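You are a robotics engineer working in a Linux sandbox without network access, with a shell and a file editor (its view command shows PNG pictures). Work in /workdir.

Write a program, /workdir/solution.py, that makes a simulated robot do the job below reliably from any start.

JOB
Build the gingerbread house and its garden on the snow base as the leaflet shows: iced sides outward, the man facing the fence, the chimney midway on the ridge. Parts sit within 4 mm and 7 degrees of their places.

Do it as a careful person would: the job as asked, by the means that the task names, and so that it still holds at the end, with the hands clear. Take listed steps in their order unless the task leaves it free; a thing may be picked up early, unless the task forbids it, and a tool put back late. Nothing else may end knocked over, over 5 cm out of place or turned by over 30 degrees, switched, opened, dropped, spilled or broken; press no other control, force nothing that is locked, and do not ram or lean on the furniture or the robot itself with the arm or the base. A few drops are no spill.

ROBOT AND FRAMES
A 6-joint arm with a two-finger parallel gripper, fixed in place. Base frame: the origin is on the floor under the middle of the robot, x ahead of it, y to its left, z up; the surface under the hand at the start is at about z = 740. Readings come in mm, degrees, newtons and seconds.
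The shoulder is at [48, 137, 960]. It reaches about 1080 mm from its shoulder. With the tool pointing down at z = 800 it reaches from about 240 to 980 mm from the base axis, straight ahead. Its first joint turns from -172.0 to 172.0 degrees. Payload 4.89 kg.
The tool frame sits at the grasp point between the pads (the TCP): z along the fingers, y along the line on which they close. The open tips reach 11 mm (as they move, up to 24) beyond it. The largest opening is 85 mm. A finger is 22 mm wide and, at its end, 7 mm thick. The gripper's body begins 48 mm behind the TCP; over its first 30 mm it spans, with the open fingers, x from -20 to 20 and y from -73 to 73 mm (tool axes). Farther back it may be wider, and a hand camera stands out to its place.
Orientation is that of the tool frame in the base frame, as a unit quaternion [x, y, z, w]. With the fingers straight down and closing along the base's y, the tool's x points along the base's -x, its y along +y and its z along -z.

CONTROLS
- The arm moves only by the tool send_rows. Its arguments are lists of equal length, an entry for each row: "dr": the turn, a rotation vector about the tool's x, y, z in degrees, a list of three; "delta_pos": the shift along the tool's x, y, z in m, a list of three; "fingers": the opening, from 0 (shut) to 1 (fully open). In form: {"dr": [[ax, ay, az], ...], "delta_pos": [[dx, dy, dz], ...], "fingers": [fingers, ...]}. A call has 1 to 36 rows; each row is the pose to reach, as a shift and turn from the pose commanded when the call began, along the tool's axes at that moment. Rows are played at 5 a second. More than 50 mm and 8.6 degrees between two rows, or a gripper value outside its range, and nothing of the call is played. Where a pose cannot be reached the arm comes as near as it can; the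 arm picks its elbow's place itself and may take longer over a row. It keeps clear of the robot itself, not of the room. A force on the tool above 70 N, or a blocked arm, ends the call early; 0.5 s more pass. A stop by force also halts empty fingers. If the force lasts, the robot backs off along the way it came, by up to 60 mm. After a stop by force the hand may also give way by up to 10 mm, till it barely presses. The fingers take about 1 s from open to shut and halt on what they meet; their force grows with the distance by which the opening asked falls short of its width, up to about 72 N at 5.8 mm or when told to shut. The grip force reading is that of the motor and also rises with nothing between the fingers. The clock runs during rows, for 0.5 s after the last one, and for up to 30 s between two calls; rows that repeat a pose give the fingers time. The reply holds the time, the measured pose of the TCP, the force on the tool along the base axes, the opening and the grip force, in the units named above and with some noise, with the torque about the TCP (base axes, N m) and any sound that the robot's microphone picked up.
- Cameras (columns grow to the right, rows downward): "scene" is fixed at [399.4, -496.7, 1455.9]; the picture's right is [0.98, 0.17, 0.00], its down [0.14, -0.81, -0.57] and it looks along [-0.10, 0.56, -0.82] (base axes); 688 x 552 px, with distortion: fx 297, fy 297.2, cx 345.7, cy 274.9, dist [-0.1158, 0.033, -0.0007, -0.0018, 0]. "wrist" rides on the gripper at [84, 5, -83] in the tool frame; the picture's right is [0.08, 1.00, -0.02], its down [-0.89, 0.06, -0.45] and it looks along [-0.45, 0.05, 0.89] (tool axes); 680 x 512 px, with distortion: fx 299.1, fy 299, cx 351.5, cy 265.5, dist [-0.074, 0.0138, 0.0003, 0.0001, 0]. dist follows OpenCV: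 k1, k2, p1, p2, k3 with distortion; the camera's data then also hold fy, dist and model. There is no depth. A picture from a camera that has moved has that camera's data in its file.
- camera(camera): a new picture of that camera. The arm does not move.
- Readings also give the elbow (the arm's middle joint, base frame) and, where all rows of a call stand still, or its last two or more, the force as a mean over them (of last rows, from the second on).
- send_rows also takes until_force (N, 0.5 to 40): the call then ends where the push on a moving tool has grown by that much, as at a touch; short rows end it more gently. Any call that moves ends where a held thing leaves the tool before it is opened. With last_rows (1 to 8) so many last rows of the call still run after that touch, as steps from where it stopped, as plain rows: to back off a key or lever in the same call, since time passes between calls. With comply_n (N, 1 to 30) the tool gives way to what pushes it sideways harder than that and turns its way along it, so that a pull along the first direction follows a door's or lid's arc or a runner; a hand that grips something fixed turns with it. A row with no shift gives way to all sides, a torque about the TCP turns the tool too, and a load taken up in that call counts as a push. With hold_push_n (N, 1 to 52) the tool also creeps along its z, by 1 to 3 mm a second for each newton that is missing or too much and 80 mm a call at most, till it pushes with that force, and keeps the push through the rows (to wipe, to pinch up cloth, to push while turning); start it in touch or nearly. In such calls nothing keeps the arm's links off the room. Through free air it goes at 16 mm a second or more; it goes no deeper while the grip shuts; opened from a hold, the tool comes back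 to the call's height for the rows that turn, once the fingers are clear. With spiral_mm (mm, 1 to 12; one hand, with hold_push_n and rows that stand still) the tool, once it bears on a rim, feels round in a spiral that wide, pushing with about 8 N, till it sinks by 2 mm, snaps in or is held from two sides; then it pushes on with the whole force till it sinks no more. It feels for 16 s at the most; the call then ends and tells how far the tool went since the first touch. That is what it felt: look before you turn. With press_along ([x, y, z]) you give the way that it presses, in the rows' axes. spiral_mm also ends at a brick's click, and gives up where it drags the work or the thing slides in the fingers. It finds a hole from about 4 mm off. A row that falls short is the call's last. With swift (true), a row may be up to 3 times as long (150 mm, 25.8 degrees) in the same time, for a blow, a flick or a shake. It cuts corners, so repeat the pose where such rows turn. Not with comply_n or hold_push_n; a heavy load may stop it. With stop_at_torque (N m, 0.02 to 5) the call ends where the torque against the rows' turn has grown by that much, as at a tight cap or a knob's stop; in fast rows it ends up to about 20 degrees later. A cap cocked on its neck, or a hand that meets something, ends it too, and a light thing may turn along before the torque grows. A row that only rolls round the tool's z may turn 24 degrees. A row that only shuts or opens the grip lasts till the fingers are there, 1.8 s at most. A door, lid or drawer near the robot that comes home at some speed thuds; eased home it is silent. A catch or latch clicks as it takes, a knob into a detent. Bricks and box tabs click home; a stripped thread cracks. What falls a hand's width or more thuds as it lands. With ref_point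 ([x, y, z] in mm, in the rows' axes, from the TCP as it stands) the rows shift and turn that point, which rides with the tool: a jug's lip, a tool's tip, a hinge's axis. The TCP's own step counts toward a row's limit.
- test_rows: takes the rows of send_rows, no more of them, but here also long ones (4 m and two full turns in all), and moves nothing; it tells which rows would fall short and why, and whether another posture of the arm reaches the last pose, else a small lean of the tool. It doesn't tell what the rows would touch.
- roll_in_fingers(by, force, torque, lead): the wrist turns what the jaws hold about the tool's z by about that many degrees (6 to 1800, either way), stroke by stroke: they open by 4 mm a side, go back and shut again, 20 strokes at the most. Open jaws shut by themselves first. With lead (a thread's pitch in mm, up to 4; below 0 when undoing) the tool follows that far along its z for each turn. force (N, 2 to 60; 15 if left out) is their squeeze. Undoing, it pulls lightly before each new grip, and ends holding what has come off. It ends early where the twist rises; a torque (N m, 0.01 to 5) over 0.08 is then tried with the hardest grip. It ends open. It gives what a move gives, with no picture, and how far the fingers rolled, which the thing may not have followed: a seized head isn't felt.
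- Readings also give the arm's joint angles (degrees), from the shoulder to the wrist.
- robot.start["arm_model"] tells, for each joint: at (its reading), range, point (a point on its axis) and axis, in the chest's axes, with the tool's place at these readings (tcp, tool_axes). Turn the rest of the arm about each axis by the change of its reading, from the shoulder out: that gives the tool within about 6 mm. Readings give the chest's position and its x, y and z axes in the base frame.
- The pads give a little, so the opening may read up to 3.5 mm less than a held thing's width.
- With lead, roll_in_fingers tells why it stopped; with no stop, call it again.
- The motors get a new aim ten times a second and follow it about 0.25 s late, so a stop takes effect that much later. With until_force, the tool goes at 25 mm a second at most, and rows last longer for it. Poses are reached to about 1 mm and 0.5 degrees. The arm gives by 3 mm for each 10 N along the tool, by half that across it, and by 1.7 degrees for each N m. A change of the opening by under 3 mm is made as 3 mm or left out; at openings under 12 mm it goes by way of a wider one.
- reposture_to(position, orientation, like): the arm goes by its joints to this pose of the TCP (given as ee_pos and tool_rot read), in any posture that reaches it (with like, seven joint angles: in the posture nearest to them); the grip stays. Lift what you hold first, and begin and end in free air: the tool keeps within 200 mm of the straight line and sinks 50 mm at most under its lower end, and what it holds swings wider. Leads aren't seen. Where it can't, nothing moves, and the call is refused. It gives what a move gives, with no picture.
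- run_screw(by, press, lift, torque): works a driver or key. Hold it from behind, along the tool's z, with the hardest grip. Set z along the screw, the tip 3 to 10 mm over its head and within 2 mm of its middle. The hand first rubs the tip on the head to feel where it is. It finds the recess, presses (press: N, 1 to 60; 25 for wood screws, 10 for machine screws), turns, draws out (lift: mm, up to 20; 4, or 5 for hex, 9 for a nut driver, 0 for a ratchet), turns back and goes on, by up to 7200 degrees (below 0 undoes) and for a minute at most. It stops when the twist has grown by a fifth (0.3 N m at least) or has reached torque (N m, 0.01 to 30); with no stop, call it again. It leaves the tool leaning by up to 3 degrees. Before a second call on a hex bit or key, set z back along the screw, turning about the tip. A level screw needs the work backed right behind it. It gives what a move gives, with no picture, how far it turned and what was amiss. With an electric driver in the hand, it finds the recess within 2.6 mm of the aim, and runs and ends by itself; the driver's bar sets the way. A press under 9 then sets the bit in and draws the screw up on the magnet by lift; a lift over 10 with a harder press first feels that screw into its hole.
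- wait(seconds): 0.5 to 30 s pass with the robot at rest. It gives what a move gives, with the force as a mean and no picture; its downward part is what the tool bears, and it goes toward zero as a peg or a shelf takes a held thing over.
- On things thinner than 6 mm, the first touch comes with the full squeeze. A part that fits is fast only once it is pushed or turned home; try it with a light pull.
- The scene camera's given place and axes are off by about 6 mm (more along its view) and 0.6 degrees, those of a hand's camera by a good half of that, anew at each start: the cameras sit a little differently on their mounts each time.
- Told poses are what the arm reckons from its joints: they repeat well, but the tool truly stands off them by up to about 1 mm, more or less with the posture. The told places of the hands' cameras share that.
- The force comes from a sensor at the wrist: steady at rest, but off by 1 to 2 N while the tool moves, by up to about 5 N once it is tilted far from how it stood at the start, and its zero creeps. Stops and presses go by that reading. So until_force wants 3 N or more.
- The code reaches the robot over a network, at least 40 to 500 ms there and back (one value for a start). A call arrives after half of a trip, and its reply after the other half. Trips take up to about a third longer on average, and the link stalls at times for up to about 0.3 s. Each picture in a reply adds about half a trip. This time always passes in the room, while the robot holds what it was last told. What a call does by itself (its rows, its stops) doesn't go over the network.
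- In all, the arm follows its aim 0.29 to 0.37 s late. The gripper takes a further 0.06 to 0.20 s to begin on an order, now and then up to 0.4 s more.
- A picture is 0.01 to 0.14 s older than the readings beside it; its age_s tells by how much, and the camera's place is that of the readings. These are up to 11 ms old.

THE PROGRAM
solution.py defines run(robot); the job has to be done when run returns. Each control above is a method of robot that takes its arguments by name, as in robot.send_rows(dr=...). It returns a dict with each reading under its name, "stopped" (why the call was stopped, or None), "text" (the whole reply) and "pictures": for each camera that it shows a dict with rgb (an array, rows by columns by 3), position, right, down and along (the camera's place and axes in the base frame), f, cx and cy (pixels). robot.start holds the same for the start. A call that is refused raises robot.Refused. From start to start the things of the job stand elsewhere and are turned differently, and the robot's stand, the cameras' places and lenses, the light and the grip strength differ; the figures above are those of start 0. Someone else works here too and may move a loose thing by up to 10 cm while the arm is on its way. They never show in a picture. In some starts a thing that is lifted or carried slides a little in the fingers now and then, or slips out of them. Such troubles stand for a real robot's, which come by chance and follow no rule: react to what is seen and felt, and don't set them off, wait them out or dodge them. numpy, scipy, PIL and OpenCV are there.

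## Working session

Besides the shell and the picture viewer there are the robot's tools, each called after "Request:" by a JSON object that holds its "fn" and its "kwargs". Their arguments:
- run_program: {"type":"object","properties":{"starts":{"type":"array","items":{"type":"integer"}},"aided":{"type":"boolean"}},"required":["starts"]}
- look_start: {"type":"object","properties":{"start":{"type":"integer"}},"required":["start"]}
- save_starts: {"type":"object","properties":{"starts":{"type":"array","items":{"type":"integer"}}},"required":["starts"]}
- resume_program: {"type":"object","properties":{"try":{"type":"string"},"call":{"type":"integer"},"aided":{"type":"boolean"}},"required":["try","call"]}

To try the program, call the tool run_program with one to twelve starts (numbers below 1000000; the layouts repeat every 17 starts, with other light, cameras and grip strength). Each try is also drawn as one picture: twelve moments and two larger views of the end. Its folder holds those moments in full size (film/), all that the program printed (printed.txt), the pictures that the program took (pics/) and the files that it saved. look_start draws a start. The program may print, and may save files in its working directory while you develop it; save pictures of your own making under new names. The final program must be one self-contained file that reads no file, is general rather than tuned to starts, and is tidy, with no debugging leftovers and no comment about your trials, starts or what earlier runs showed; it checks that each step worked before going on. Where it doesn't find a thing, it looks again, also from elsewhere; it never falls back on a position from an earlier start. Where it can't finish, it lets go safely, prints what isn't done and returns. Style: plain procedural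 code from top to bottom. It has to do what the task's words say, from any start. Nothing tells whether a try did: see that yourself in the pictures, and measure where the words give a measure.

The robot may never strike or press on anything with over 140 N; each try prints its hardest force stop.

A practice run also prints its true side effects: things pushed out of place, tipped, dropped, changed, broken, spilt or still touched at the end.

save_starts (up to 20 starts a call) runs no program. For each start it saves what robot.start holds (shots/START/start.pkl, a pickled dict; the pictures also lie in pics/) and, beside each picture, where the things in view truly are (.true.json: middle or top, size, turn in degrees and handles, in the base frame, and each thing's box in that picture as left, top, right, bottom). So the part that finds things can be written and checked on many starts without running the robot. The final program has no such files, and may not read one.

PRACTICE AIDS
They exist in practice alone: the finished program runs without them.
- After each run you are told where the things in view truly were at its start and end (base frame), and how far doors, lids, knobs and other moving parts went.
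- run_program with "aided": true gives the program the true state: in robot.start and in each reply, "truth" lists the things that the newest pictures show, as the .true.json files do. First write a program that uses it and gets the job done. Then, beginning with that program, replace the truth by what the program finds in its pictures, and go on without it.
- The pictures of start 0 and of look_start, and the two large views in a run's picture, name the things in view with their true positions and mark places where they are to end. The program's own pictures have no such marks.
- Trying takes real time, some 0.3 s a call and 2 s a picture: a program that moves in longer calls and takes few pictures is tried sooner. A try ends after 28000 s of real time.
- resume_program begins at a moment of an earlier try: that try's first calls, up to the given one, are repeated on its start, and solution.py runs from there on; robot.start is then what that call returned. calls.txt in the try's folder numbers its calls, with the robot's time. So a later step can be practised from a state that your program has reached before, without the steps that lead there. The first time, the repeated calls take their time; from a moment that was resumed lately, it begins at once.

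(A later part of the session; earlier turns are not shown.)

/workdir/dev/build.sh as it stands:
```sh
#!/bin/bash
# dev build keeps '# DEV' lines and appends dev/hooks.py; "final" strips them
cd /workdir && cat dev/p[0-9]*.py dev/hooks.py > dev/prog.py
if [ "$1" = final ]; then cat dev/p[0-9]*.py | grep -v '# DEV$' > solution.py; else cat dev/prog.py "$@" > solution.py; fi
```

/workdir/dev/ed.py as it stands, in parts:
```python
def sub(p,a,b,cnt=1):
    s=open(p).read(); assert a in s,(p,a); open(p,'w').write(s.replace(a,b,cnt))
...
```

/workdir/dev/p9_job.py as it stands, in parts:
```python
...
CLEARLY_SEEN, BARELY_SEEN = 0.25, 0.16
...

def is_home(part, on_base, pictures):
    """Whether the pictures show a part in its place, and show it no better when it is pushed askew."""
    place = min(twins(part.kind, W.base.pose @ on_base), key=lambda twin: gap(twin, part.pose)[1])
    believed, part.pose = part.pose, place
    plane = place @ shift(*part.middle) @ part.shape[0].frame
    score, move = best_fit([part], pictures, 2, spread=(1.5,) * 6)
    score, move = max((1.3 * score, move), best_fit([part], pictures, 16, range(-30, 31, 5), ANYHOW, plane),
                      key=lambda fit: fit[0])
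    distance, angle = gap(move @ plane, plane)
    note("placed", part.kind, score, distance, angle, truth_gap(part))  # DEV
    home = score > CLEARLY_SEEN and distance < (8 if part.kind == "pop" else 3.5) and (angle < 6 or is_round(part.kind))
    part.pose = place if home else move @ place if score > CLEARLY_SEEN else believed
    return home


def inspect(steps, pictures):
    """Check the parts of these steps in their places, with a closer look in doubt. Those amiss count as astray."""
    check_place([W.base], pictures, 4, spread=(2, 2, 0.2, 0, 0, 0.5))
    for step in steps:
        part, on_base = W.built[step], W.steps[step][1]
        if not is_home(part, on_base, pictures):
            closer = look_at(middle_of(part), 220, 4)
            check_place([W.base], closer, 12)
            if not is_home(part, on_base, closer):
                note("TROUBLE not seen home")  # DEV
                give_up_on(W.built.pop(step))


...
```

```bash
cd /workdir && cat dev/p8_plan.py dev/p6_travel.py
```

```text
# ---------------------------------------------------------------- grips

# How much wider than a part the fingers open at the least.
SLACK = 8.0

# Where a flat part can be pinched by its edges: x, z, the slant of the closing line, and the width.
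PEGS = [(on_slope(52.5, 8)[0] * side, on_slope(52.5, 8)[1], SLOPE * side, 13.4) for side in (-1, 1)]
PINCHES = {"window gable": [(-33, 55, 0, 44), (33, 55, 0, 44), *PEGS],
           "door gable": [(-33.75, 32, 0, 42.5), (33.75, 32, 0, 42.5), *PEGS],
           "side wall": [(x, 35, 90, 70) for x in (-30, 0, 30)],
           "fence": [(0, 29, 0, 64)],
           "man": [(0, 45.5, 0, 48.4), (0, 64, 0, 20)],
           "lower tree": [(0, 57.5, 0, 32.6), (0, 40, 0, 45)],
           "upper tree": [(0, 40, 0, 32), (0, 22.3, 0, 45)]}


def edge_grips(kind):
    """Grips for a flat part that lies on a face: the fingertips stop short of that face."""
    part = new_thing(kind, np.eye(4))
    for (x, z, slant, width), face, lean in product(PINCHES.get(kind, []), (90, 270), (30, 45, 60, 90, 120, 135)):
        frame = shift(x * W.scale, 0, z * W.scale) @ turn(y=slant) @ turn(z=face)
        corner = shift(part.shape[0].bounds[0, 2] + 1.5) @ turn(y=lean)
        tips, width = frame @ corner @ shift(11 * np.sign(90 - lean)) @ DOWN, width * W.scale
        hand = apply(tips @ shift(z=-tip_reach(width)), hand_points(round(min(OPEN, width + SLACK)))[0])
        if distance_to(part, hand).min() > 1.5:
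            yield 8 + norm(frame[:3, 3] - part.middle) / width + 2 * (lean == 30), tips, width


def face_grips(kind, spin):
    """Grips on the two faces of a part or of its knob, cap or ball; a wide, centred hold costs least."""
    handle = new_thing(kind, np.eye(4), [W.shapes[kind][kind in ("roof", "chimney")]])
    frame = shift(*handle.middle) @ turn(z=spin)
    half = abs(apply(inv(frame), edge_points(handle.shape))).max(axis=0)
    face = disc_of_shifts(norm(half), max(1.0, half.max() / 20), np.eye(3)[::2])
    face = face[distance_to(handle, apply(frame, face + (0, half[1] - 0.5, 0))) < 0.1]
    tips = disc_of_shifts(norm(half) + 8, 2.5 + half.max() / 14, np.eye(3)[::2])
    if is_round(kind):
        face = face[abs(face[:, 0]) < 0.1][3:-3]
    body = apply(inv(frame), edge_points(W.shapes[kind]))
    body = body[abs(body[:, 1]) > half[1] + 1.5]
    for lean, tip in product([*range(-90, 91, 15), *range(120, 241, 30)], tips):
        fingers = shift(*tip) @ turn(y=lean) @ DOWN
        across, _, along = ((face - tip) @ fingers[:3, :3]).T
        touched = (abs(across) < 9.5) & (along < -1) & (along > -37)
        if touched.sum() < min(3, len(face)) or along[abs(across) < 20].min() < -45:
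            continue
        beside = (body - tip) @ fingers[:3, :3]
        if ((abs(beside[:, 0]) < 13 + 9 * (beside[:, 2] < -36)) & (beside[:, 2] < 2)).any():
            continue
        patch = np.c_[across, along][touched]
        spread = norm(patch - patch.mean(axis=0)).mean() + (3 if is_round(kind) else 0.5)
        lever = half[0] + abs(face[touched, 0].mean())
        cost = 0.5 * lever / spread + (patch[:, 0].mean() / 6) ** 2 + 8 / (1 - patch[:, 1].mean())
        yield cost + abs(lean) / 40, frame @ fingers, 2 * half[1]


@lru_cache(maxsize=None)
def grips_for(kind, scale):
    """Ways to hold a part, the firmest first: a cost, the tool's pose on the part, and the width.

    A roof is gripped across only: squeezed lengthwise, its holes would miss the pegs.
    """
    grips = list(edge_grips(kind))
    for rank, spin in enumerate({"roof": (0,), "chimney": (0, 90)}.get(kind, (0,))):
        grips += [(cost + rank, tips, width) for cost, tips, width in face_grips(kind, spin)]
    found = []
    for (cost, tips, width), side in product(grips, (0, 180)):
        tool = tips @ turn(z=side) @ shift(z=-tip_reach(width))
        foot_hidden = is_round(kind) and tool[2, 0] > 0.4
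        found.append((cost + 3 * foot_hidden, tool, width))
    return sorted(found, key=lambda grip: grip[0])


# ---------------------------------------------------------------- planning a move

def way_out(kind, pose):
    """The direction in which a part comes out of its place."""
    return pose[:3, 2] if kind == "roof" else np.array([0.0, 0.0, 1.0])


def twins(kind, pose):
    """The poses in which a part looks as in this one; a lying round part keeps its y axis level."""
    if is_round(kind) and abs(pose[2, 2]) > 0.9:
        return [pose @ turn(z=angle) for angle in range(0, 360, 15)]
    if is_round(kind):
        pose = pose @ turn(z=atand(pose[2, 1], pose[2, 0]))
    return [pose] if kind in (*ICED_ON_ONE_SIDE, "roof") else [pose, pose @ turn(z=180)]


def stances(kind, poses):
    """Poses at which a part may be taken or left, with costs. Far off, it may rock in its slot."""
    found = [(0.0, twin) for pose in poses for twin in twins(kind, pose)]
    for _, pose in list(found):
        outward = pose[:2, 3] - SHOULDER[:2]
        if kind in FLAT and pose[2, 2] > 0.99 and norm(outward) > 870:
            found.append((2.0, pose @ turn(x=3 * np.sign(outward @ pose[:2, 1]))))
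    return found


def pose_cost(tool, width, way, things, limit=np.inf):
    """How awkward it is to grip or let go at a pose and to move the part that way."""
    if tool[2, 2] > -0.3:
        return np.inf
    coords = arm_coords(tool)
    cost = (3 * (1 + tool[2, 2]) + max(0, abs(coords[5]) - 150) / 15
            + max(0, norm(forearm_end(coords)) - 780) / 15)
    room = ROOMY
    for pose in (tool, tool @ shift(z=-45), shift(*35 * way) @ tool,
                 tool @ shift(z=-20), shift(*15 * way) @ tool):
        if cost + max(0, 7 / room - 0.7) >= limit or not reachable(pose):
            return np.inf
        room = min(room, clearance(pose, min(OPEN, width + SLACK), things))
        if room < 1:
            return np.inf
    return cost + max(0, 7 / room - 0.7)


def best_stance(kind, choices, grip, width, things, limit=np.inf):
    """The cheapest of some stances for a grip, and its cost, if that is under the limit."""
    best = None
    for extra, pose in choices:
        cost = extra + pose_cost(pose @ grip, width, way_out(kind, pose), things, limit - extra)
        if cost < limit:
            best, limit = pose, cost
    return best, limit


def plan_move(parts, places):
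    """The best choice of one of the parts, one of the places and a grip that suits both; or None."""
    kind, best, least = parts[0].kind, None, 30.0
    ends = stances(kind, places)
    for (firmness, grip, width), part in product(grips_for(kind, W.scale), parts):
        if best and firmness > (best.firmness + least) / 2:
            break
        things = without(W.things, [part])
        start, taking = best_stance(kind, stances(kind, [part.pose]), grip, width, things, least - firmness)
        if start is not None:
            end, putting = best_stance(kind, ends, grip, width, things, least - firmness - taking)
            if end is not None:
                least = firmness + taking + putting
                best = SimpleNamespace(part=part, grip=grip, width=width, start=start, end=end,
                                       cost=least, firmness=firmness)
    return best


def blemish(spot):
    """The share of the table round a spot that did not look like plain table in the survey."""
    points = disc_of_shifts(70, 3) + (*spot, W.table)
    shares = []
    for picture in best_pictures([cloud[0] for cloud in W.clouds], points.mean(axis=0), [], 3):
        colours = sample(picture.rgb, project(picture, points[in_sight(picture, points)]))
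        usual = np.median(colours, axis=0)
        odd = norm(unit(colours) - unit(usual)) / 0.06 + abs(np.log(norm(colours) / norm(usual))) / 0.5
        shares.append((odd > 1).mean())
    return np.mean(shares or [1])


def table_places(part):
    """For each way in which a part rests, the handiest first, poses for it on a free spot of the table.

    Last come slanting poses, from which a flat part sinks onto its bare face.
    """
    def merit(spot):
        ring = np.c_[np.r_[arc(30, *spot), arc(70, *spot)], np.full(40, W.table + 5)]
        room = min(distance_to(thing, [(*spot, W.table + 5)])[0] for thing in without(W.things, [part]))
        return min(room, 130) - 100 * W.clutter[cells_of(ring)].any() - abs(norm(spot - SHOULDER[:2]) - 570) / 8

    spots = [a + (b - a) * part_way for a, b, part_way in product(W.spots, W.spots, (0.2, 0.4))]
    spot = max(sorted(spots, key=merit)[-30:], key=lambda spot: merit(spot) - 600 * blemish(spot))
    frame = shift(*spot) @ turn(z=bearing(spot))
    for rest in resting_poses(part.kind):
        centred = shift(*-apply(rest, part.middle)[:2]) @ rest
        if rest[2, 2] > -0.9:
            yield [frame @ turn(z=yaw) @ centred for yaw in (range(0, 360, 45) if rest[2, 2] > 0.9 else (-40, 40))]
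    if part.kind in FLAT:
        yield [frame @ on_table(part.kind, turn(z=yaw) @ turn(x=-45) @ turn(y=roll) @ shift(*-part.middle))
               for yaw, roll in product((0, 90, 180, 270), range(0, 360, 45))]


def parking_places(part):
    """Where a part can be left: its rack, if any, with poses in it; then None with poses on the table."""
    others = without(W.things, [part])
    ways = [[np.eye(4)]]
    if part.kind == "side wall":
        ways.append([shift(z=47 * W.scale) @ turn(y=angle) @ shift(*-part.middle) for angle in (-90, 90)])
    for rack, poses in product(without(holders(), [W.base]), ways):
        slots = [slot.pose for slot in group_at(rack.kind, rack.pose)[1:] if part.kind.endswith(slot.kind)
                 and all(distance_to(thing, [middle_of(slot)])[0] > 12 for thing in without(others, [rack]))]
        if slots:
            yield rack, [slot @ turn(z=yaw) @ pose for slot, yaw, pose in product(slots, (0, 180), poses)]
    for places in table_places(part):
        yield None, places


def leaflet_steps():
    """The parts in the leaflet's order, each with its place in the base's own frame."""
    def at(x, y, yaw=0, z=0.0):
        return shift(x * W.scale, y * W.scale, (BASE_FLOOR + z) * W.scale) @ turn(z=yaw)

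    roof_x, roof_z = on_slope(42.5, 0)
    return [("window gable", at(0, HOUSE_Y + 55, 180)),
            *[("side wall", at(51.5 * side, HOUSE_Y, 90 * side)) for side in (-1, 1)],
            ("door gable", at(0, HOUSE_Y - 55)),
            *[("roof", at(roof_x * side, HOUSE_Y, 90 * side, roof_z) @ turn(x=SLOPE)) for side in (-1, 1)],
            ("chimney", at(0, HOUSE_Y, 0, APEX + 7 / cosd(SLOPE) - 11.4)),
            *[("lower tree", at(108 * side, HOUSE_Y)) for side in (-1, 1)],
            *[("upper tree", at(108 * side, HOUSE_Y, 90, 17.5)) for side in (-1, 1)],
            *[(colour + " gumdrop", at(*hole)) for colour, hole in GUMDROP_HOLES.items()],
            *[("pop", at(*hole)) for hole in POP_HOLES],
            ("man", at(88, -52)),
            *[("fence", at(58 * side, -102)) for side in (-1, 1)]]


# ---------------------------------------------------------------- keeping clear

ROOMY = 25.0
NO_LOAD = np.empty((0, 3))


def arm_points(tool):
    """Points along the wrist's links and the forearm."""
    coords = arm_coords(tool)
    end = forearm_end(coords)
    bend = np.clip((norm(end) ** 2 + UPPER_ARM ** 2 - FOREARM ** 2) / (2 * norm(end) * UPPER_ARM), -1, 1)
    rise = atand(end[1], end[0]) + np.degrees(np.arccos(bend))
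    corners = apply(shift(*SHOULDER) @ turn(z=coords[0]), [
        (UPPER_ARM * cosd(rise), 0, UPPER_ARM * sind(rise)), (end[0], 0, end[1]), (end[0], WRIST_SIDE, end[1])])
    corners = np.r_[corners, apply(tool, [(0, 0, -HAND_LENGTH), (0, 0, -200)])]
    return np.linspace(corners[:-1], corners[1:], 9).reshape(-1, 3)


def clearance(tool, width, things, load=NO_LOAD):
    """How far the arm, the hand and a load, as points in the tool's frame, stay from everything."""
    points, room = hand_points(round(width))
    links = arm_points(tool)
    points = np.r_[apply(tool, points), links, apply(tool, load)]
    room = np.r_[room, np.full(len(links), 68.0), np.zeros(len(load))]
    height = points[:, 2] - room - W.table
    least = min(ROOMY, height.min(), max(3.0, (height - W.clutter[cells_of(points)]).min()))
    for thing in things:
        near = norm(points - middle_of(thing)) < room + (thing.radius + max(least, 0))
        if near.any():
            least = min(least, (distance_to(thing, points[near]) - room[near]).min())
    return least


def surroundings():
    return without(W.things, [W.held])


def load_points():
    return apply(inv(W.grip), edge_points(W.held.shape)) if W.held else NO_LOAD


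# ---------------------------------------------------------------- getting about

def sweep(start, end):
    """Poses that take the arm evenly from one set of arm coordinates to another."""
    for count in range(1, 300):
        poses = [arm_pose(within_reach(coords)) for coords in np.linspace(start, end, count + 1)]
        steps = (gap(a, b) for a, b in zip(poses, poses[1:]))
        if all(distance < 42 and angle < 8 for distance, angle in steps):
            return poses[1:] + poses[-1:]
    raise Trouble("there is no smooth way there")


def room_at(pose):
    return clearance(pose, max(W.width, W.opening), surroundings(), load_points())


def lead_out(pose):
    """Poses from this one to where the arm can rise freely: back along the tool, if need be."""
    ways = []
    for back in (0, 40, 80):
        poses = [pose @ shift(z=-step) for step in range(0, back + 1, 20)]
        rising = [shift(z=rise) @ poses[-1] for rise in range(15, 151, 15)]
        if reachable(poses[-1]) or not back:
            ways.append((min(10, *map(room_at, poses + rising)) - back / 50, poses))
    return max(ways, key=lambda way: way[0])[1]


def travel(target):
    """Go to a pose in free air, over whatever is in the way or may have been put there."""
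    leaving, arriving = lead_out(W.aim), lead_out(target)[::-1]
    start, end = arm_coords(leaving[-1]), arm_coords(arriving[0])
    tightest = min(map(room_at, leaving + arriving))
    lowest = max(start[2], end[2])
    if norm(W.aim[:2, 3] - target[:2, 3]) > 70:
        hanging = max(30, *(-(load_points() @ pose[2, :3]).min(initial=0) for pose in (W.aim, target)))
        lowest = max(lowest, W.table + 60 + hanging)
    ways = []
    for height in np.arange(lowest, max(lowest, W.table + 430) + 1, 30):
        corners = [start, *[np.r_[coords[:2], height, coords[3:]] for coords in (start, end)], end]
        legs = [sweep(a, b) if abs(a - b).max() > 0.1 else [] for a, b in zip(corners, corners[1:])]
        up, over, down = (min(map(room_at, leg), default=ROOMY) for leg in legs)
        if min(up, over, down) > min(tightest - 1, 1.5):
            ways.append((min(over, 20) + min(up, down, 8), leaving[1:] + sum(legs, []) + arriving))
            if over >= (20 if len(legs[1]) > 3 else 0.8 * tightest):
                break
    if not ways:
        raise Trouble("there is no free way for the arm")
    if not follow(max(ways, key=lambda way: way[0])[1]):
        raise Trouble("the arm was stopped on its way")


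def glide(target, step=15.0, **options):
    return follow(line(W.aim, target, step), **options)


def set_fingers(opening):
    opening = float(np.clip(opening, 0, OPEN))
    if abs(opening - W.opening) > 0.5:
        W.opening = opening
        follow([W.aim] * 3)


# ---------------------------------------------------------------- looking

def hand_at(pose):
    return new_thing("hand", pose, hand_shape(round(W.width))[:-1])


def take_picture():
    if W.held:
        W.held.pose = W.tool @ inv(W.grip)
    W.picture = as_picture(W.robot.camera(camera="wrist")["pictures"]["wrist"], hand_at(W.tool))
    return W.picture


def view_of(point, distance, pitch, roll, spin):
    """Arm coordinates from which the hand's camera sees a point past the fingers."""
    spot = apply(W.mount, distance * unit(np.array([0, -0.15, 1])))
    coords = np.array([bearing(point), 600, 900, pitch, roll, spin], float)
    for _ in range(8):
        miss = apply(turn(z=-coords[0]), point - apply(arm_pose(coords), spot))
        coords[:3] += atand(miss[1], norm((point - SHOULDER)[:2])), miss[0], miss[2]
    return coords


def roomy_pose(coords):
    """The nearest pose, inward and upward, at which the hand has ample room; or None."""
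    for back in range(0, 161, 20):
        pose = arm_pose(within_reach(np.add(coords, [0, -0.6 * back, back, 0, 0, 0])))
        if reachable(pose) and clearance(pose, OPEN, surroundings(), load_points()) >= ROOMY:
            return pose
    return None


def pictures_from(views, opening=OPEN):
    pictures = []
    for pose in map(roomy_pose, views):
        if pose is not None:
            travel(pose)
            if not W.held:
                set_fingers(opening)
            pictures.append(take_picture())
    return pictures


def second_view(pose, thing):
    """Arm coordinates near a pose from which a thing shows well, and at a wide angle to the view from there."""
    middle, points = middle_of(thing), apply(thing.pose, edge_points(thing.shape)[::7])
    first, spin = unit((pose @ W.mount)[:3, 3] - middle), arm_coords(pose)[5]

    def merit(view):
        tool = roomy_pose(view)
        if tool is None:
            return 0.0
        picture = SimpleNamespace(**{**vars(W.picture), "told": tool @ W.mount, "hand": hand_at(tool)})
        way = picture.told[:3, 3] - middle
        shown = in_sight(picture, points, None, without(W.things, [thing])).mean()
        return min(0.5, norm(np.cross(unit(way), first))) * shown / max(norm(way), 200)

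    return max([arm_coords(pose @ shift(-10, side, -25)) for side in (-85, 85)]
               + [view_of(middle, 200, *lean, spin) for lean in ((0, -20), (0, 20), (25, 0), (-20, 0))], key=merit)


def clouds_from(views, baseline):
    """Take a pair of pictures from each view. Returns each left picture with its depth points and their colours."""
    clouds = []
    for view in views:
        for first in pictures_from([view]):
            beside = {side: shift(*side * baseline * first.told[:3, 0]) @ W.aim for side in (1, -1)}
            side = max(beside, key=lambda side: room_at(beside[side]) * reachable(beside[side]))
            travel(arm_pose(within_reach(arm_coords(beside[side]))))
            left, right = (first, take_picture())[::side]
            clouds.append((left, *depth_points(left, right)))
    return clouds


def scan(swings, radius):
    """Look down from along an arc, and map what stands there."""
    W.clouds += clouds_from([(swing, radius, W.table + 330, 0, 0, 0) for swing in swings], 40)
    W.things = [thing for thing in W.things if thing.kind != "leaflet"] + find_leaflets(W.clouds)
    W.heights = height_map(W.clouds)
    update_clutter()


def look_at(point, distance=230, count=2):
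    spin = float(np.clip(arm_coords(W.tool)[5], -150, 150))
    leans = [(5, -12), (5, 12), (25, 0), (-15, 0)][:count]
    return pictures_from([view_of(point, distance, pitch, roll, spin) for pitch, roll in leans])


# ---------------------------------------------------------------- the survey

BASE_VIEWS = ((300, 0, 0, 0), (280, 22, 0, 0), (250, 0, -20, 80), (250, 15, 0, 160),
              (250, -20, 0, 0), (250, 0, 20, -80), (250, 0, 0, -160))


def best_plate(pictures):
    plates = [plate for picture in pictures for plate in white_plates(picture)]
    return max(plates, key=lambda plate: plate[0])[1:] if plates else None


def find_base():
    """Scan the table, find the base and set the camera right by it."""
    plate = best_plate([as_picture(W.robot.camera(camera="scene")["pictures"]["scene"])])
    middle = bearing((plate[0] if plate else W.tool)[:3, 3])
    for aside in (0, 50, -50):
        scan(middle + aside + np.array([-65, -38, -11, 16]), 430)
        scan(middle + aside + np.array([28, 10, -8, -26, -44, -62]), 750)
        pictures = [cloud[0] for cloud in W.clouds]
        plate = best_plate(pictures)
        if plate:
            pose, scale = plate
            pictures += pictures_from([view_of(apply(pose, (0, 0, 40)), *view) for view in BASE_VIEWS])
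            fits = [calibrate(pose @ turn(z=half_turn), scale, pictures) for half_turn in (0, 180)]
            share, pose, scale, seat = max(fits, key=lambda fit: fit[0])
            if share > 0.58:
                W.mount_error, W.scale, W.table, W.shapes = seat, scale, pose[2, 3], kit_shapes(scale)
                W.base = new_thing("base", pose)
                W.white = measure_white(pictures)
                W.things = [W.base, *find_leaflets(W.clouds)]
                W.heights = height_map(W.clouds)
                update_clutter()
                return pictures
    raise Trouble("the snow base was not found")


def find(kind, pictures):
    """A further thing of that kind, as its group, or None. Doubtful places get a close look."""
    fits = candidates(kind, pictures)
    scores = [fit[0] for fit in fits] + [0, 0]
    note("find", kind, scores[:3], fits[0][1][0].pose[:3, 3] if fits else "")  # DEV
    if scores[0] > 0.33 and scores[0] - scores[1] > 0.27:
        return fits[0][1]
    closer = []
    for score, group in fits[:3]:
        if score > max(0.12, scores[0] - 0.27):
            spot = apply(group[0].pose, np.multiply(SPOTS[kind][2], W.scale))
            views = look_at(spot, 200 + SPOTS[kind][1], 3)
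            closer += [fit_at(kind, rest, spot[:2], views) for rest in likely_poses(kind)]
    score, group = max(closer, key=lambda fit: fit[0], default=(0, None))
    note("closer", [fit[0] for fit in closer])  # DEV
    return group if score > 0.35 else None


def find_all(kinds, pictures):
    """Add things of these kinds to the known ones, looking from elsewhere if need be. True if all are found."""
    missing = list(kinds)
    swings = bearing(W.base.pose[:3, 3]) + np.arange(-80, 51, 18)
    for further in ([], [(swing, 760, W.table + 260, 25, 0, 160) for swing in swings],
                    [(swing, 400, W.table + 260, -10, 0, 0) for swing in swings[::-1]]):
        if missing:
            pictures = pictures + pictures_from(further)
        for kind in list(missing):
            group = find(kind, pictures)
            if group:
                W.things += group
                missing.remove(kind)
                update_clutter()
    return not missing
```

```bash
cd /workdir && cat dev/p5_things.py dev/p4_finding.py
```

```text
# ---------------------------------------------------------------- colours

# Shares of red, green and blue under white light, how far they may stray, and the least brightness.
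COLOURS = {"white": ((0.335, 0.335, 0.33), 0.04, 0.6),
           "pink": ((0.42, 0.265, 0.315), 0.055, 0.45),
           "green": ((0.32, 0.48, 0.20), 0.09, 0.08),
           "brown": ((0.54, 0.31, 0.15), 0.12, 0.05),
           "red": ((0.61, 0.19, 0.20), 0.12, 0.25),
           "yellow": ((0.50, 0.40, 0.10), 0.08, 0.42),
           "purple": ((0.34, 0.22, 0.44), 0.12, 0.15)}


def measure_white(pictures):
    points = apply(W.base.pose, W.base.shape[0].skin[1::2])
    colours = np.concatenate([sample(picture.rgb, project(picture, points))[in_sight(picture, points)]
                              for picture in pictures])
    unclipped = colours[colours.max(axis=1) <= np.percentile(colours.max(axis=1), 25)]
    return np.median(unclipped / unclipped[:, 1:2], axis=0) * np.median(colours[:, 1])


def likeness(colours, name):
    """How well colours agree with a named one, from 0 to 1."""
    shares, stray, least = COLOURS[name]
    balanced = colours / W.white + 0.005
    total = balanced.sum(axis=-1)
    tint, named = balanced / total[..., None] - 1 / 3, np.subtract(shares, 1 / 3)
    if name not in ("white", "pink"):
        tint *= np.minimum(1, norm(named) / (norm(tint) + 1e-6))[..., None]
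    return np.exp(-(norm(tint - named) / stray) ** 2) * np.minimum(total / (3 * least), 1) ** 3


def colour_fit(things, pictures, others=()):
    """How well the pictures show the colours of things where they would be."""
    seen = {}
    for picture, thing in product(pictures, things):
        for piece in thing.shape:
            if piece.colour:
                points = apply(thing.pose, piece.skin)
                owner = None if piece.turned else thing
                points = points[in_sight(picture, points, owner, without([*things, *others], [thing]))]
                colours = sample(picture.rgb, project(picture, points))
                seen.setdefault(piece.colour, []).extend(likeness(colours, piece.colour))
    return np.mean([np.sum(values) / (len(values) + 2) for values in seen.values() if values] or [0])


# ---------------------------------------------------------------- maps of the table

CELL = 4.0
GRID = np.dstack(np.meshgrid(np.arange(-100, 1300, CELL), np.arange(-1200, 1200, CELL), indexing="ij"))


def cells_of(points):
    index = np.round((points[..., :2] - GRID[0, 0]) / CELL).astype(int)
    index = np.clip(index, 0, np.array(GRID.shape[:2]) - 1)
    return index[..., 0], index[..., 1]


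def level(height):
    return np.dstack([GRID, np.broadcast_to(height, GRID.shape[:2])])


def height_map(clouds):
    """The heights over the table that two clouds of depth points agree on. What is unseen counts as tall."""
    maps = np.zeros((len(clouds) + 2, *GRID.shape[:2]), np.float32)
    views = np.zeros(GRID.shape[:2])
    for heights, (picture, points, _) in zip(maps, clouds):
        points = apply(camera_of(picture), points)
        np.maximum.at(heights, cells_of(points), points[:, 2] - W.table)
        views += norm(GRID - on_level(picture, picture.centre, W.table)[0, :2]) < 410
    return np.maximum(ndimage.median_filter(np.sort(maps, axis=0)[-2], 3), 250 * (views < 2))


def holders():
    return [thing for thing in W.things if thing is W.base or thing.kind in RACKED]


def floor_height(spots):
    """How high the top of the base or of a rack lies over the table at these spots."""
    heights = np.zeros(spots.shape[:-1])
    for holder in holders():
        corner = holder.shape[0].bounds[1]
        heights += corner[2] * (abs((spots - holder.pose[:2, 3]) @ holder.pose[:2, :2]) < corner[:2]).all(axis=-1)
    return heights


def colour_map(pictures, colour, height):
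    """How much each cell at that height shows the colour; near pictures count most."""
    spots = level(height)
    total, weight_sum = np.zeros(GRID.shape[:2]), np.full(GRID.shape[:2], 0.03)
    for picture in pictures:
        distance = norm(spots - camera_of(picture)[:3, 3])
        near = distance < 700
        pixels = project(picture, spots[near])
        weight = in_frame(picture, pixels) * (sample(hand_mask(picture), pixels) == 0)
        weight = weight * (400 / np.maximum(distance[near], 300)) ** 6
        total[near] += weight * likeness(sample(picture.rgb, pixels), colour)
        weight_sum[near] += weight
    return total / weight_sum


def peaks(field, radius, count):
    """The places of the clearest spots of about that radius in a map."""
    blobs = (ndimage.gaussian_filter(field, 0.5 * radius / CELL)
             - ndimage.gaussian_filter(field, 1.5 * radius / CELL))
    tops = (blobs == ndimage.maximum_filter(blobs, int(3 * radius / CELL))) & (blobs > 0.03)
    return GRID[tops][np.argsort(-blobs[tops])[:count]]


def sheet_side(frame, rough, outward, pictures):
    """Where a leaflet's white margin ends on one side; its depth points tell that only roughly."""
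    sides = rough + outward * np.arange(-60, 61)
    points = apply(frame, [[(0.58 * z, -side, z) for z in range(5, 160, 10)] for side in sides])
    total, count = np.zeros(len(sides) - 10), 10.0
    for picture in pictures:
        if norm(camera_of(picture)[:3, 3] - points[60, 0]) < 650:
            pixels = project(picture, points)
            seen = in_frame(picture, pixels) & (sample(hand_mask(picture), pixels) == 0)
            colours = sample(picture.rgb, pixels)
            white = likeness(2.5 * colours, "white") * seen
            step = norm(colours[4:-6] - colours[10:]) / (norm(colours[4:-6]) + 20) * seen[10:]
            total += (np.minimum(step, 0.3) * np.sqrt(white[4:-6] * white[:-10])).sum(axis=1)
            count += seen[10:].sum(axis=1)
    clarity = total / count
    return sides[10 + clarity.argmax()] + 3 * outward if clarity.max() > 0.08 else rough + 15 * outward


def find_leaflets(clouds):
    """The leaflets, which are white sheets that lean back by 30 degrees, as things to keep clear of."""
    points = np.concatenate([apply(camera_of(picture), points[likeness(1.5 * colours, "white") > 0.4])
                             for picture, points, colours in clouds]) - (0, 0, W.table)
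    points = np.unique(np.round(points[(points[:, 2] > 35) & (points[:, 2] < 240)] / 5), axis=0) * 5
    leaflets = []
    while len(points) > 400 and len(leaflets) < 3:
        sheets = []
        for yaw in range(-100, 100):
            foot = points @ (cosd(yaw), sind(yaw), -0.58)
            counts, bounds = np.histogram(foot, np.arange(0, 1400, 3))
            middle = bounds[ndimage.uniform_filter(counts, 3).argmax()] + 1.5
            sheets.append((abs(foot - middle) < 5, yaw, middle))
        on_sheet, yaw, foot = max(sheets, key=lambda sheet: sheet[0].sum())
        counts, bounds = np.histogram(points[on_sheet] @ (sind(yaw), -cosd(yaw), 0), range(-1500, 1500, 10))
        stretches = ndimage.label(ndimage.binary_closing(counts > 5, iterations=2))[0]
        stretch = stretches == np.bincount(stretches, counts * (stretches > 0)).argmax()
        if counts[stretch].sum() < 300 or points[on_sheet, 2].std() < 20:
            break
        span = bounds[:-1][stretch]
        frame, half = turn(z=yaw) @ shift(foot, -span.mean()), np.ptp(span) / 2 + 5
        for tolerance in (15, 10, 6):
            x, y, z = apply(inv(frame), points).T
            near = (abs(x - 0.58 * z) < tolerance) & (abs(y) < half)
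            slant, offset = np.polyfit(y[near], (x - 0.58 * z)[near], 1)
            frame = frame @ shift(offset) @ turn(z=-atand(slant, 1))
        frame = shift(z=W.table) @ frame
        sides = [sheet_side(frame, half * outward, outward, [cloud[0] for cloud in clouds]) for outward in (-1, 1)]
        shape = [prism([(-4, 0), (170, 0), (170, 300)], *sides, frame=UPRIGHT)]
        leaflets.append(new_thing("leaflet", frame, shape))
        points = points[distance_to(leaflets[-1], points + (0, 0, W.table)) > 60]
    return leaflets


# ---------------------------------------------------------------- finding the parts

# The spot by which each loose thing is noticed: its colour, its radius and its place on the thing.
SPOTS = {"wall rack": (None, 60, (0, 0, 50)),
         "figure rack": ("green", 70, (-5, 38, 45)),
         "roof": ("pink", 11, (0, -4.7, 20)),
         "chimney": ("white", 14, (0, 0, 40)),
         "pop": ("pink", 10, (0, 0, POP_STICK)),
         "window gable": ("brown", 50, (0, 0, 48)),
         "door gable": ("brown", 50, (0, 0, 48)),
         "side wall": ("brown", 40, (0, 0, 35)),
         "fence": ("brown", 25, (0, 0, 20)),
         "man": ("brown", 20, (0, 0, 32)),
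         "lower tree": ("green", 20, (0, 0, 35)),
         "upper tree": ("green", 20, (0, 0, 25)),
         **{colour + " gumdrop": (colour, 8, (0, 0, 14)) for colour in GUMDROP_HOLES}}

# How far a fit may shift and turn a thing, along and about x, y and z.
ON_TABLE, ANYHOW = (6, 6, 0.5, 0.2, 0.2, 6), (4, 4, 3, 4, 4, 4)


def is_round(kind):
    return kind == "pop" or "gumdrop" in kind


def on_table(kind, tilt):
    return shift(z=W.table - apply(tilt, edge_points(W.shapes[kind]))[:, 2].min()) @ tilt


def resting_poses(kind):
    """The ways in which a thing rests on the table, the handiest first. Lying, its top is toward -x."""
    face, back, side, other_side = (turn(y=-90) @ turn(z=angle) for angle in (90, 270, 0, 180))
    if kind == "pop":
        tilts = [turn(y=-81.5)]
    elif kind in ("side wall", "chimney"):
        tilts = [np.eye(4), side, other_side, turn(y=180), face, back]
    elif kind == "roof" or kind in RACKED:
        tilts = [np.eye(4)]
    else:
        tilts = [np.eye(4), side] if is_round(kind) else [np.eye(4), face, back]
    return [on_table(kind, tilt) for tilt in tilts]


def likely_poses(kind):
    """The poses in which a loose thing is looked for: flat parts lie, and a pop may be propped up."""
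    rests = resting_poses(kind)
    if kind == "pop":
        return rests + [rests[0] @ nudged(shift(z=POP_STICK * W.scale), (0, 0, 0, 0, -18, 0))]
    return rests[-2:] if kind in FLAT else rests


def group_at(kind, pose):
    """A thing, followed by the parts that stand in it if it is a rack."""
    return [new_thing(kind, pose)] + [
        new_thing(part, pose @ shift(x * W.scale, y * W.scale, RACK_FLOOR * W.scale))
        for part, x, y in RACKED.get(kind, [])]


def best_pictures(pictures, point, others, count):
    around = point + 12 * np.array([(0, 0, 1), (1, 1, 0), (1, -1, 0), (-1, 1, 0), (-1, -1, 0)])
    seeing = [picture for picture in pictures if in_sight(picture, around, None, others).mean() > 0.5]
    return sorted(seeing, key=lambda picture: norm(camera_of(picture)[:3, 3] - point))[:count]


def best_fit(group, pictures, radius, yaws=(0,), spread=ON_TABLE, pivot=None):
    """Fit things anew, within a radius and some turns. Returns the score and the move."""
    pivot = shift(*middle_of(group[0])) if pivot is None else pivot
    others = without(W.things, group)
    moves = [pivot @ turn(z=yaw) @ inv(pivot) for yaw in yaws]
    shifts = disc_of_shifts(radius, np.interp(radius, (4, 10, 60), (1, 2, 4.5)), pivot[:3, :2].T)
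    fits = []
    for _, move in search(group, pictures[:3], moves, shifts, others, 2 + (radius > 4))[:4]:
        nudge, share = refine(moved(group, move), pictures, spread, others, move @ pivot)
        emptied = len(group) <= len(RACKED.get(group[0].kind, []))
        colour = 0.6 if emptied else colour_fit(moved(group, nudge @ move), pictures, others)
        fits.append((share * np.sqrt(colour), nudge @ move))
    return max(fits, key=lambda fit: fit[0])


def fit_at(kind, rest, place, pictures):
    """The best fit of a resting thing with its spot near a place: its score and its group."""
    _, radius, spot = SPOTS[kind]
    rest = shift(z=floor_height(place)) @ rest
    spot = apply(rest, np.multiply(spot, W.scale))
    pivot = shift(*place, spot[2])
    group = group_at(kind, shift(*place - spot[:2]) @ rest)
    pictures = best_pictures(pictures, pivot[:3, 3], W.things, 5)
    if not pictures:
        return 0.0, group
    step = {"chimney": 15, "roof": 6}.get(kind, 30 if "gumdrop" in kind else 8)
    yaws = [0] if "gumdrop" in kind and rest[2, 2] > 0.9 else range(0, 360, step)
    score, move = best_fit(group, pictures, 0.75 * radius, yaws, ON_TABLE, pivot)
    score *= np.interp(norm(place - W.base.pose[:2, 3]), (600, 900), (1, 0.6))
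    return score * (1 if kind == "pop" or rest[2, 2] > 0.9 else 0.85), moved(group, move)


def candidates(kind, pictures):
    """Fits of a kind of thing at the places where its spot may show, the best first."""
    colour, radius, spot = SPOTS[kind]
    rests = likely_poses(kind)
    height = apply(rests[0], np.multiply(spot, W.scale))[2]
    field = colour_map(pictures, colour, height + floor_height(GRID)) if colour else 1.0 * (abs(W.heights - 90) < 45)
    places = [place for place in peaks(field, radius, 12)
              if all(distance_to(thing, [(*place, height + floor_height(place))])[0] > 3 for thing in W.things)]
    fits = []
    for place in places[:6]:
        fits.append(max((fit_at(kind, rest, place, pictures) for rest in rests), key=lambda fit: fit[0]))
        if fits[-1][0] > 0.48 and "gumdrop" not in kind:
            break
    return sorted(fits, key=lambda fit: -fit[0])


def update_clutter():
    """Take the known things out of the map of heights; what is left, widened, is clutter."""
    W.heights[W.heights < 26] = 0
    for thing in W.things:
        raised = np.nonzero(W.heights * (norm(GRID - middle_of(thing)[:2]) < thing.radius + 45))
        top, margin = (290, 40) if thing.kind == "leaflet" else (110, 22)
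        columns = level(W.table)[raised] + np.arange(5, top, 20)[:, None, None] * (0, 0, 1)
        W.heights[raised] *= distance_to(thing, columns).min(axis=0) > margin
    W.clutter = ndimage.maximum_filter(ndimage.grey_opening(W.heights, 2), 5)


# ---------------------------------------------------------------- finding the base

def rays(picture, pixels):
    """The directions in which pixels look."""
    bent = (np.reshape(pixels, (-1, 1, 2)) - picture.centre) / picture.focal
    straight = cv2.undistortPoints(bent, np.eye(3), picture.dist)[:, 0]
    return np.c_[straight, np.ones(len(straight))] @ camera_of(picture)[:3, :3].T


def on_level(picture, pixels, height):
    eye, ways = camera_of(picture)[:3, 3], rays(picture, pixels)
    return eye + ways * (height - eye[2]) / np.minimum(ways[:, 2:], -0.05)


def white_plates(picture):
    """Poses and scales of bright patches that are shaped like the base's top."""
    whiteness = picture.rgb.min(axis=2)
    for level in np.linspace(0.45, 0.85, 5) * np.percentile(whiteness, 99):
        mask = cv2.morphologyEx((whiteness > level).astype(np.uint8), cv2.MORPH_OPEN, np.ones((3, 3)))
        for contour in cv2.findContours(mask, cv2.RETR_LIST, cv2.CHAIN_APPROX_NONE)[0]:
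            if len(contour) > 150:
                outline = on_level(picture, contour, W.table + BASE_TOP)[:, :2].astype(np.float32)
                middle, sides, angle = cv2.minAreaRect(outline)
                scales = np.sort(sides) / (237, 277)
                filled = cv2.contourArea(outline) / (np.prod(sides) + 1)
                if abs(scales - 1).max() < 0.2 and filled > 0.75:
                    pose = shift(*middle, W.table) @ turn(z=angle + 90 * (sides[0] < sides[1]))
                    yield filled - 2 * np.ptp(scales), pose, scales.mean()


def calibrate(pose, scale, pictures, rounds=((18, 14, 11, 9), (8, 6, 5, 4), (3, 2, 2, 1.5))):
    """Fit the base's pose, the kit's scale and the camera's seat on the hand, all at once."""
    seat = W.mount_error
    for radii in rounds:
        base = new_thing("base", pose, kit_shapes(scale)["base"])

        def pixels_for(picture, points, trial):
            points = apply(nudged(pose, trial) @ pose, apply(inv(pose), points) * (1 + trial[6] / 100))
            return project(picture, points, picture.told @ seat @ shift(*trial[7:10]) @ turn(*trial[10:]))

        values, share = fit_edges(pictures, [visible_edges(picture, [base]) for picture in pictures],
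                                  pixels_for, np.zeros(13), [20, 20, 20, 0, 0, 5, 5, 5, 5, 5, 1, 1, 1], radii)
        pose, scale = nudged(pose, values) @ pose, scale * (1 + values[6] / 100)
        seat = seat @ shift(*values[7:10]) @ turn(*values[10:])
    return share, pose, scale, seat


# ---------------------------------------------------------------- depth

def depth_points(left, right):
    """Points and their colours from two pictures side by side, in the left camera's frame."""
    camera, other = camera_of(left), camera_of(right)
    baseline = norm(other[:3, 3] - camera[:3, 3])
    across = unit(other[:3, 3] - camera[:3, 3])
    down = unit(np.cross(camera[:3, 2], across))
    columns, rows = np.meshgrid(np.arange(-440, 360), np.arange(-260, 260))
    ways = np.dstack([columns / 300, rows / 300, np.ones(rows.shape)]) @ [across, down, np.cross(across, down)]
    images, usable = [], []
    for picture in (left, right):
        pixels = project(picture, camera_of(picture)[:3, 3] + ways)
        images.append(sample(picture.rgb, pixels).astype(np.uint8))
        usable.append(in_frame(picture, pixels, 2) & (sample(hand_mask(picture), pixels) == 0))
    matcher = cv2.StereoSGBM_create(8, 96, 5, 500, 2400, 1, 31, 12, 80, 1, cv2.STEREO_SGBM_MODE_SGBM_3WAY)
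    disparity = matcher.compute(*images) / 16
    partner = np.clip(np.arange(rows.shape[1]) - disparity, 0, None).astype(int)
    good = (disparity > 12) & usable[0] & np.take_along_axis(usable[1], partner, axis=1)
    return ways[good] * (300 * baseline / disparity[good, None]) @ camera[:3, :3], images[0][good]


def hand_mask(picture):
    if "hand" not in picture.cache:
        mask = np.zeros(picture.rgb.shape[:2], np.uint8)
        for piece in picture.hand.shape:
            pixels = project(picture, apply(picture.hand.pose, piece.edges[:, 0]))
            if (pixels[:, 0] > -999).any():
                cv2.fillConvexPoly(mask, cv2.convexHull(pixels[pixels[:, 0] > -999].astype(np.int32)), 1)
        picture.cache["hand"] = cv2.dilate(mask, np.ones((17, 17)))
    return picture.cache["hand"]
```

```bash
cd /workdir && python3 - <<'E'
import sys; sys.path.insert(0,'dev')
from ed import sub
p='dev/p9_job.py'
s=open(p).read()
print('least' in s.split('def is_home')[1].split('def inspect')[0])
E
cat dev/ed.py; ls runs | tail -3
```

```text
False
def sub(p,a,b,cnt=1):
    s=open(p).read(); assert a in s,(p,a); open(p,'w').write(s.replace(a,b,cnt))
def between(p,a,b,new):
    s=open(p).read(); i=s.index(a); j=s.index(b,i) if b else len(s); open(p,'w').write(s[:i]+new+s[j:])
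030_start233
030_start234
031_start232
```

```bash
cd /workdir && python3 - <<'E'
import sys; sys.path.insert(0,'dev')
from ed import sub
p='dev/p9_job.py'
sub(p,'def is_home(part, on_base, pictures):','def is_home(part, on_base, pictures, least):')
sub(p,'    home = score > CLEARLY_SEEN and distance','    home = score > least and distance')
sub(p,'if not is_home(part, on_base, pictures):','if not is_home(part, on_base, pictures, 0.36):')
sub(p,'if not is_home(part, on_base, closer):','if not is_home(part, on_base, closer, CLEARLY_SEEN):')
E
dev/build.sh && python3 -m py_compile solution.py && echo ok
```

```text
ok
```

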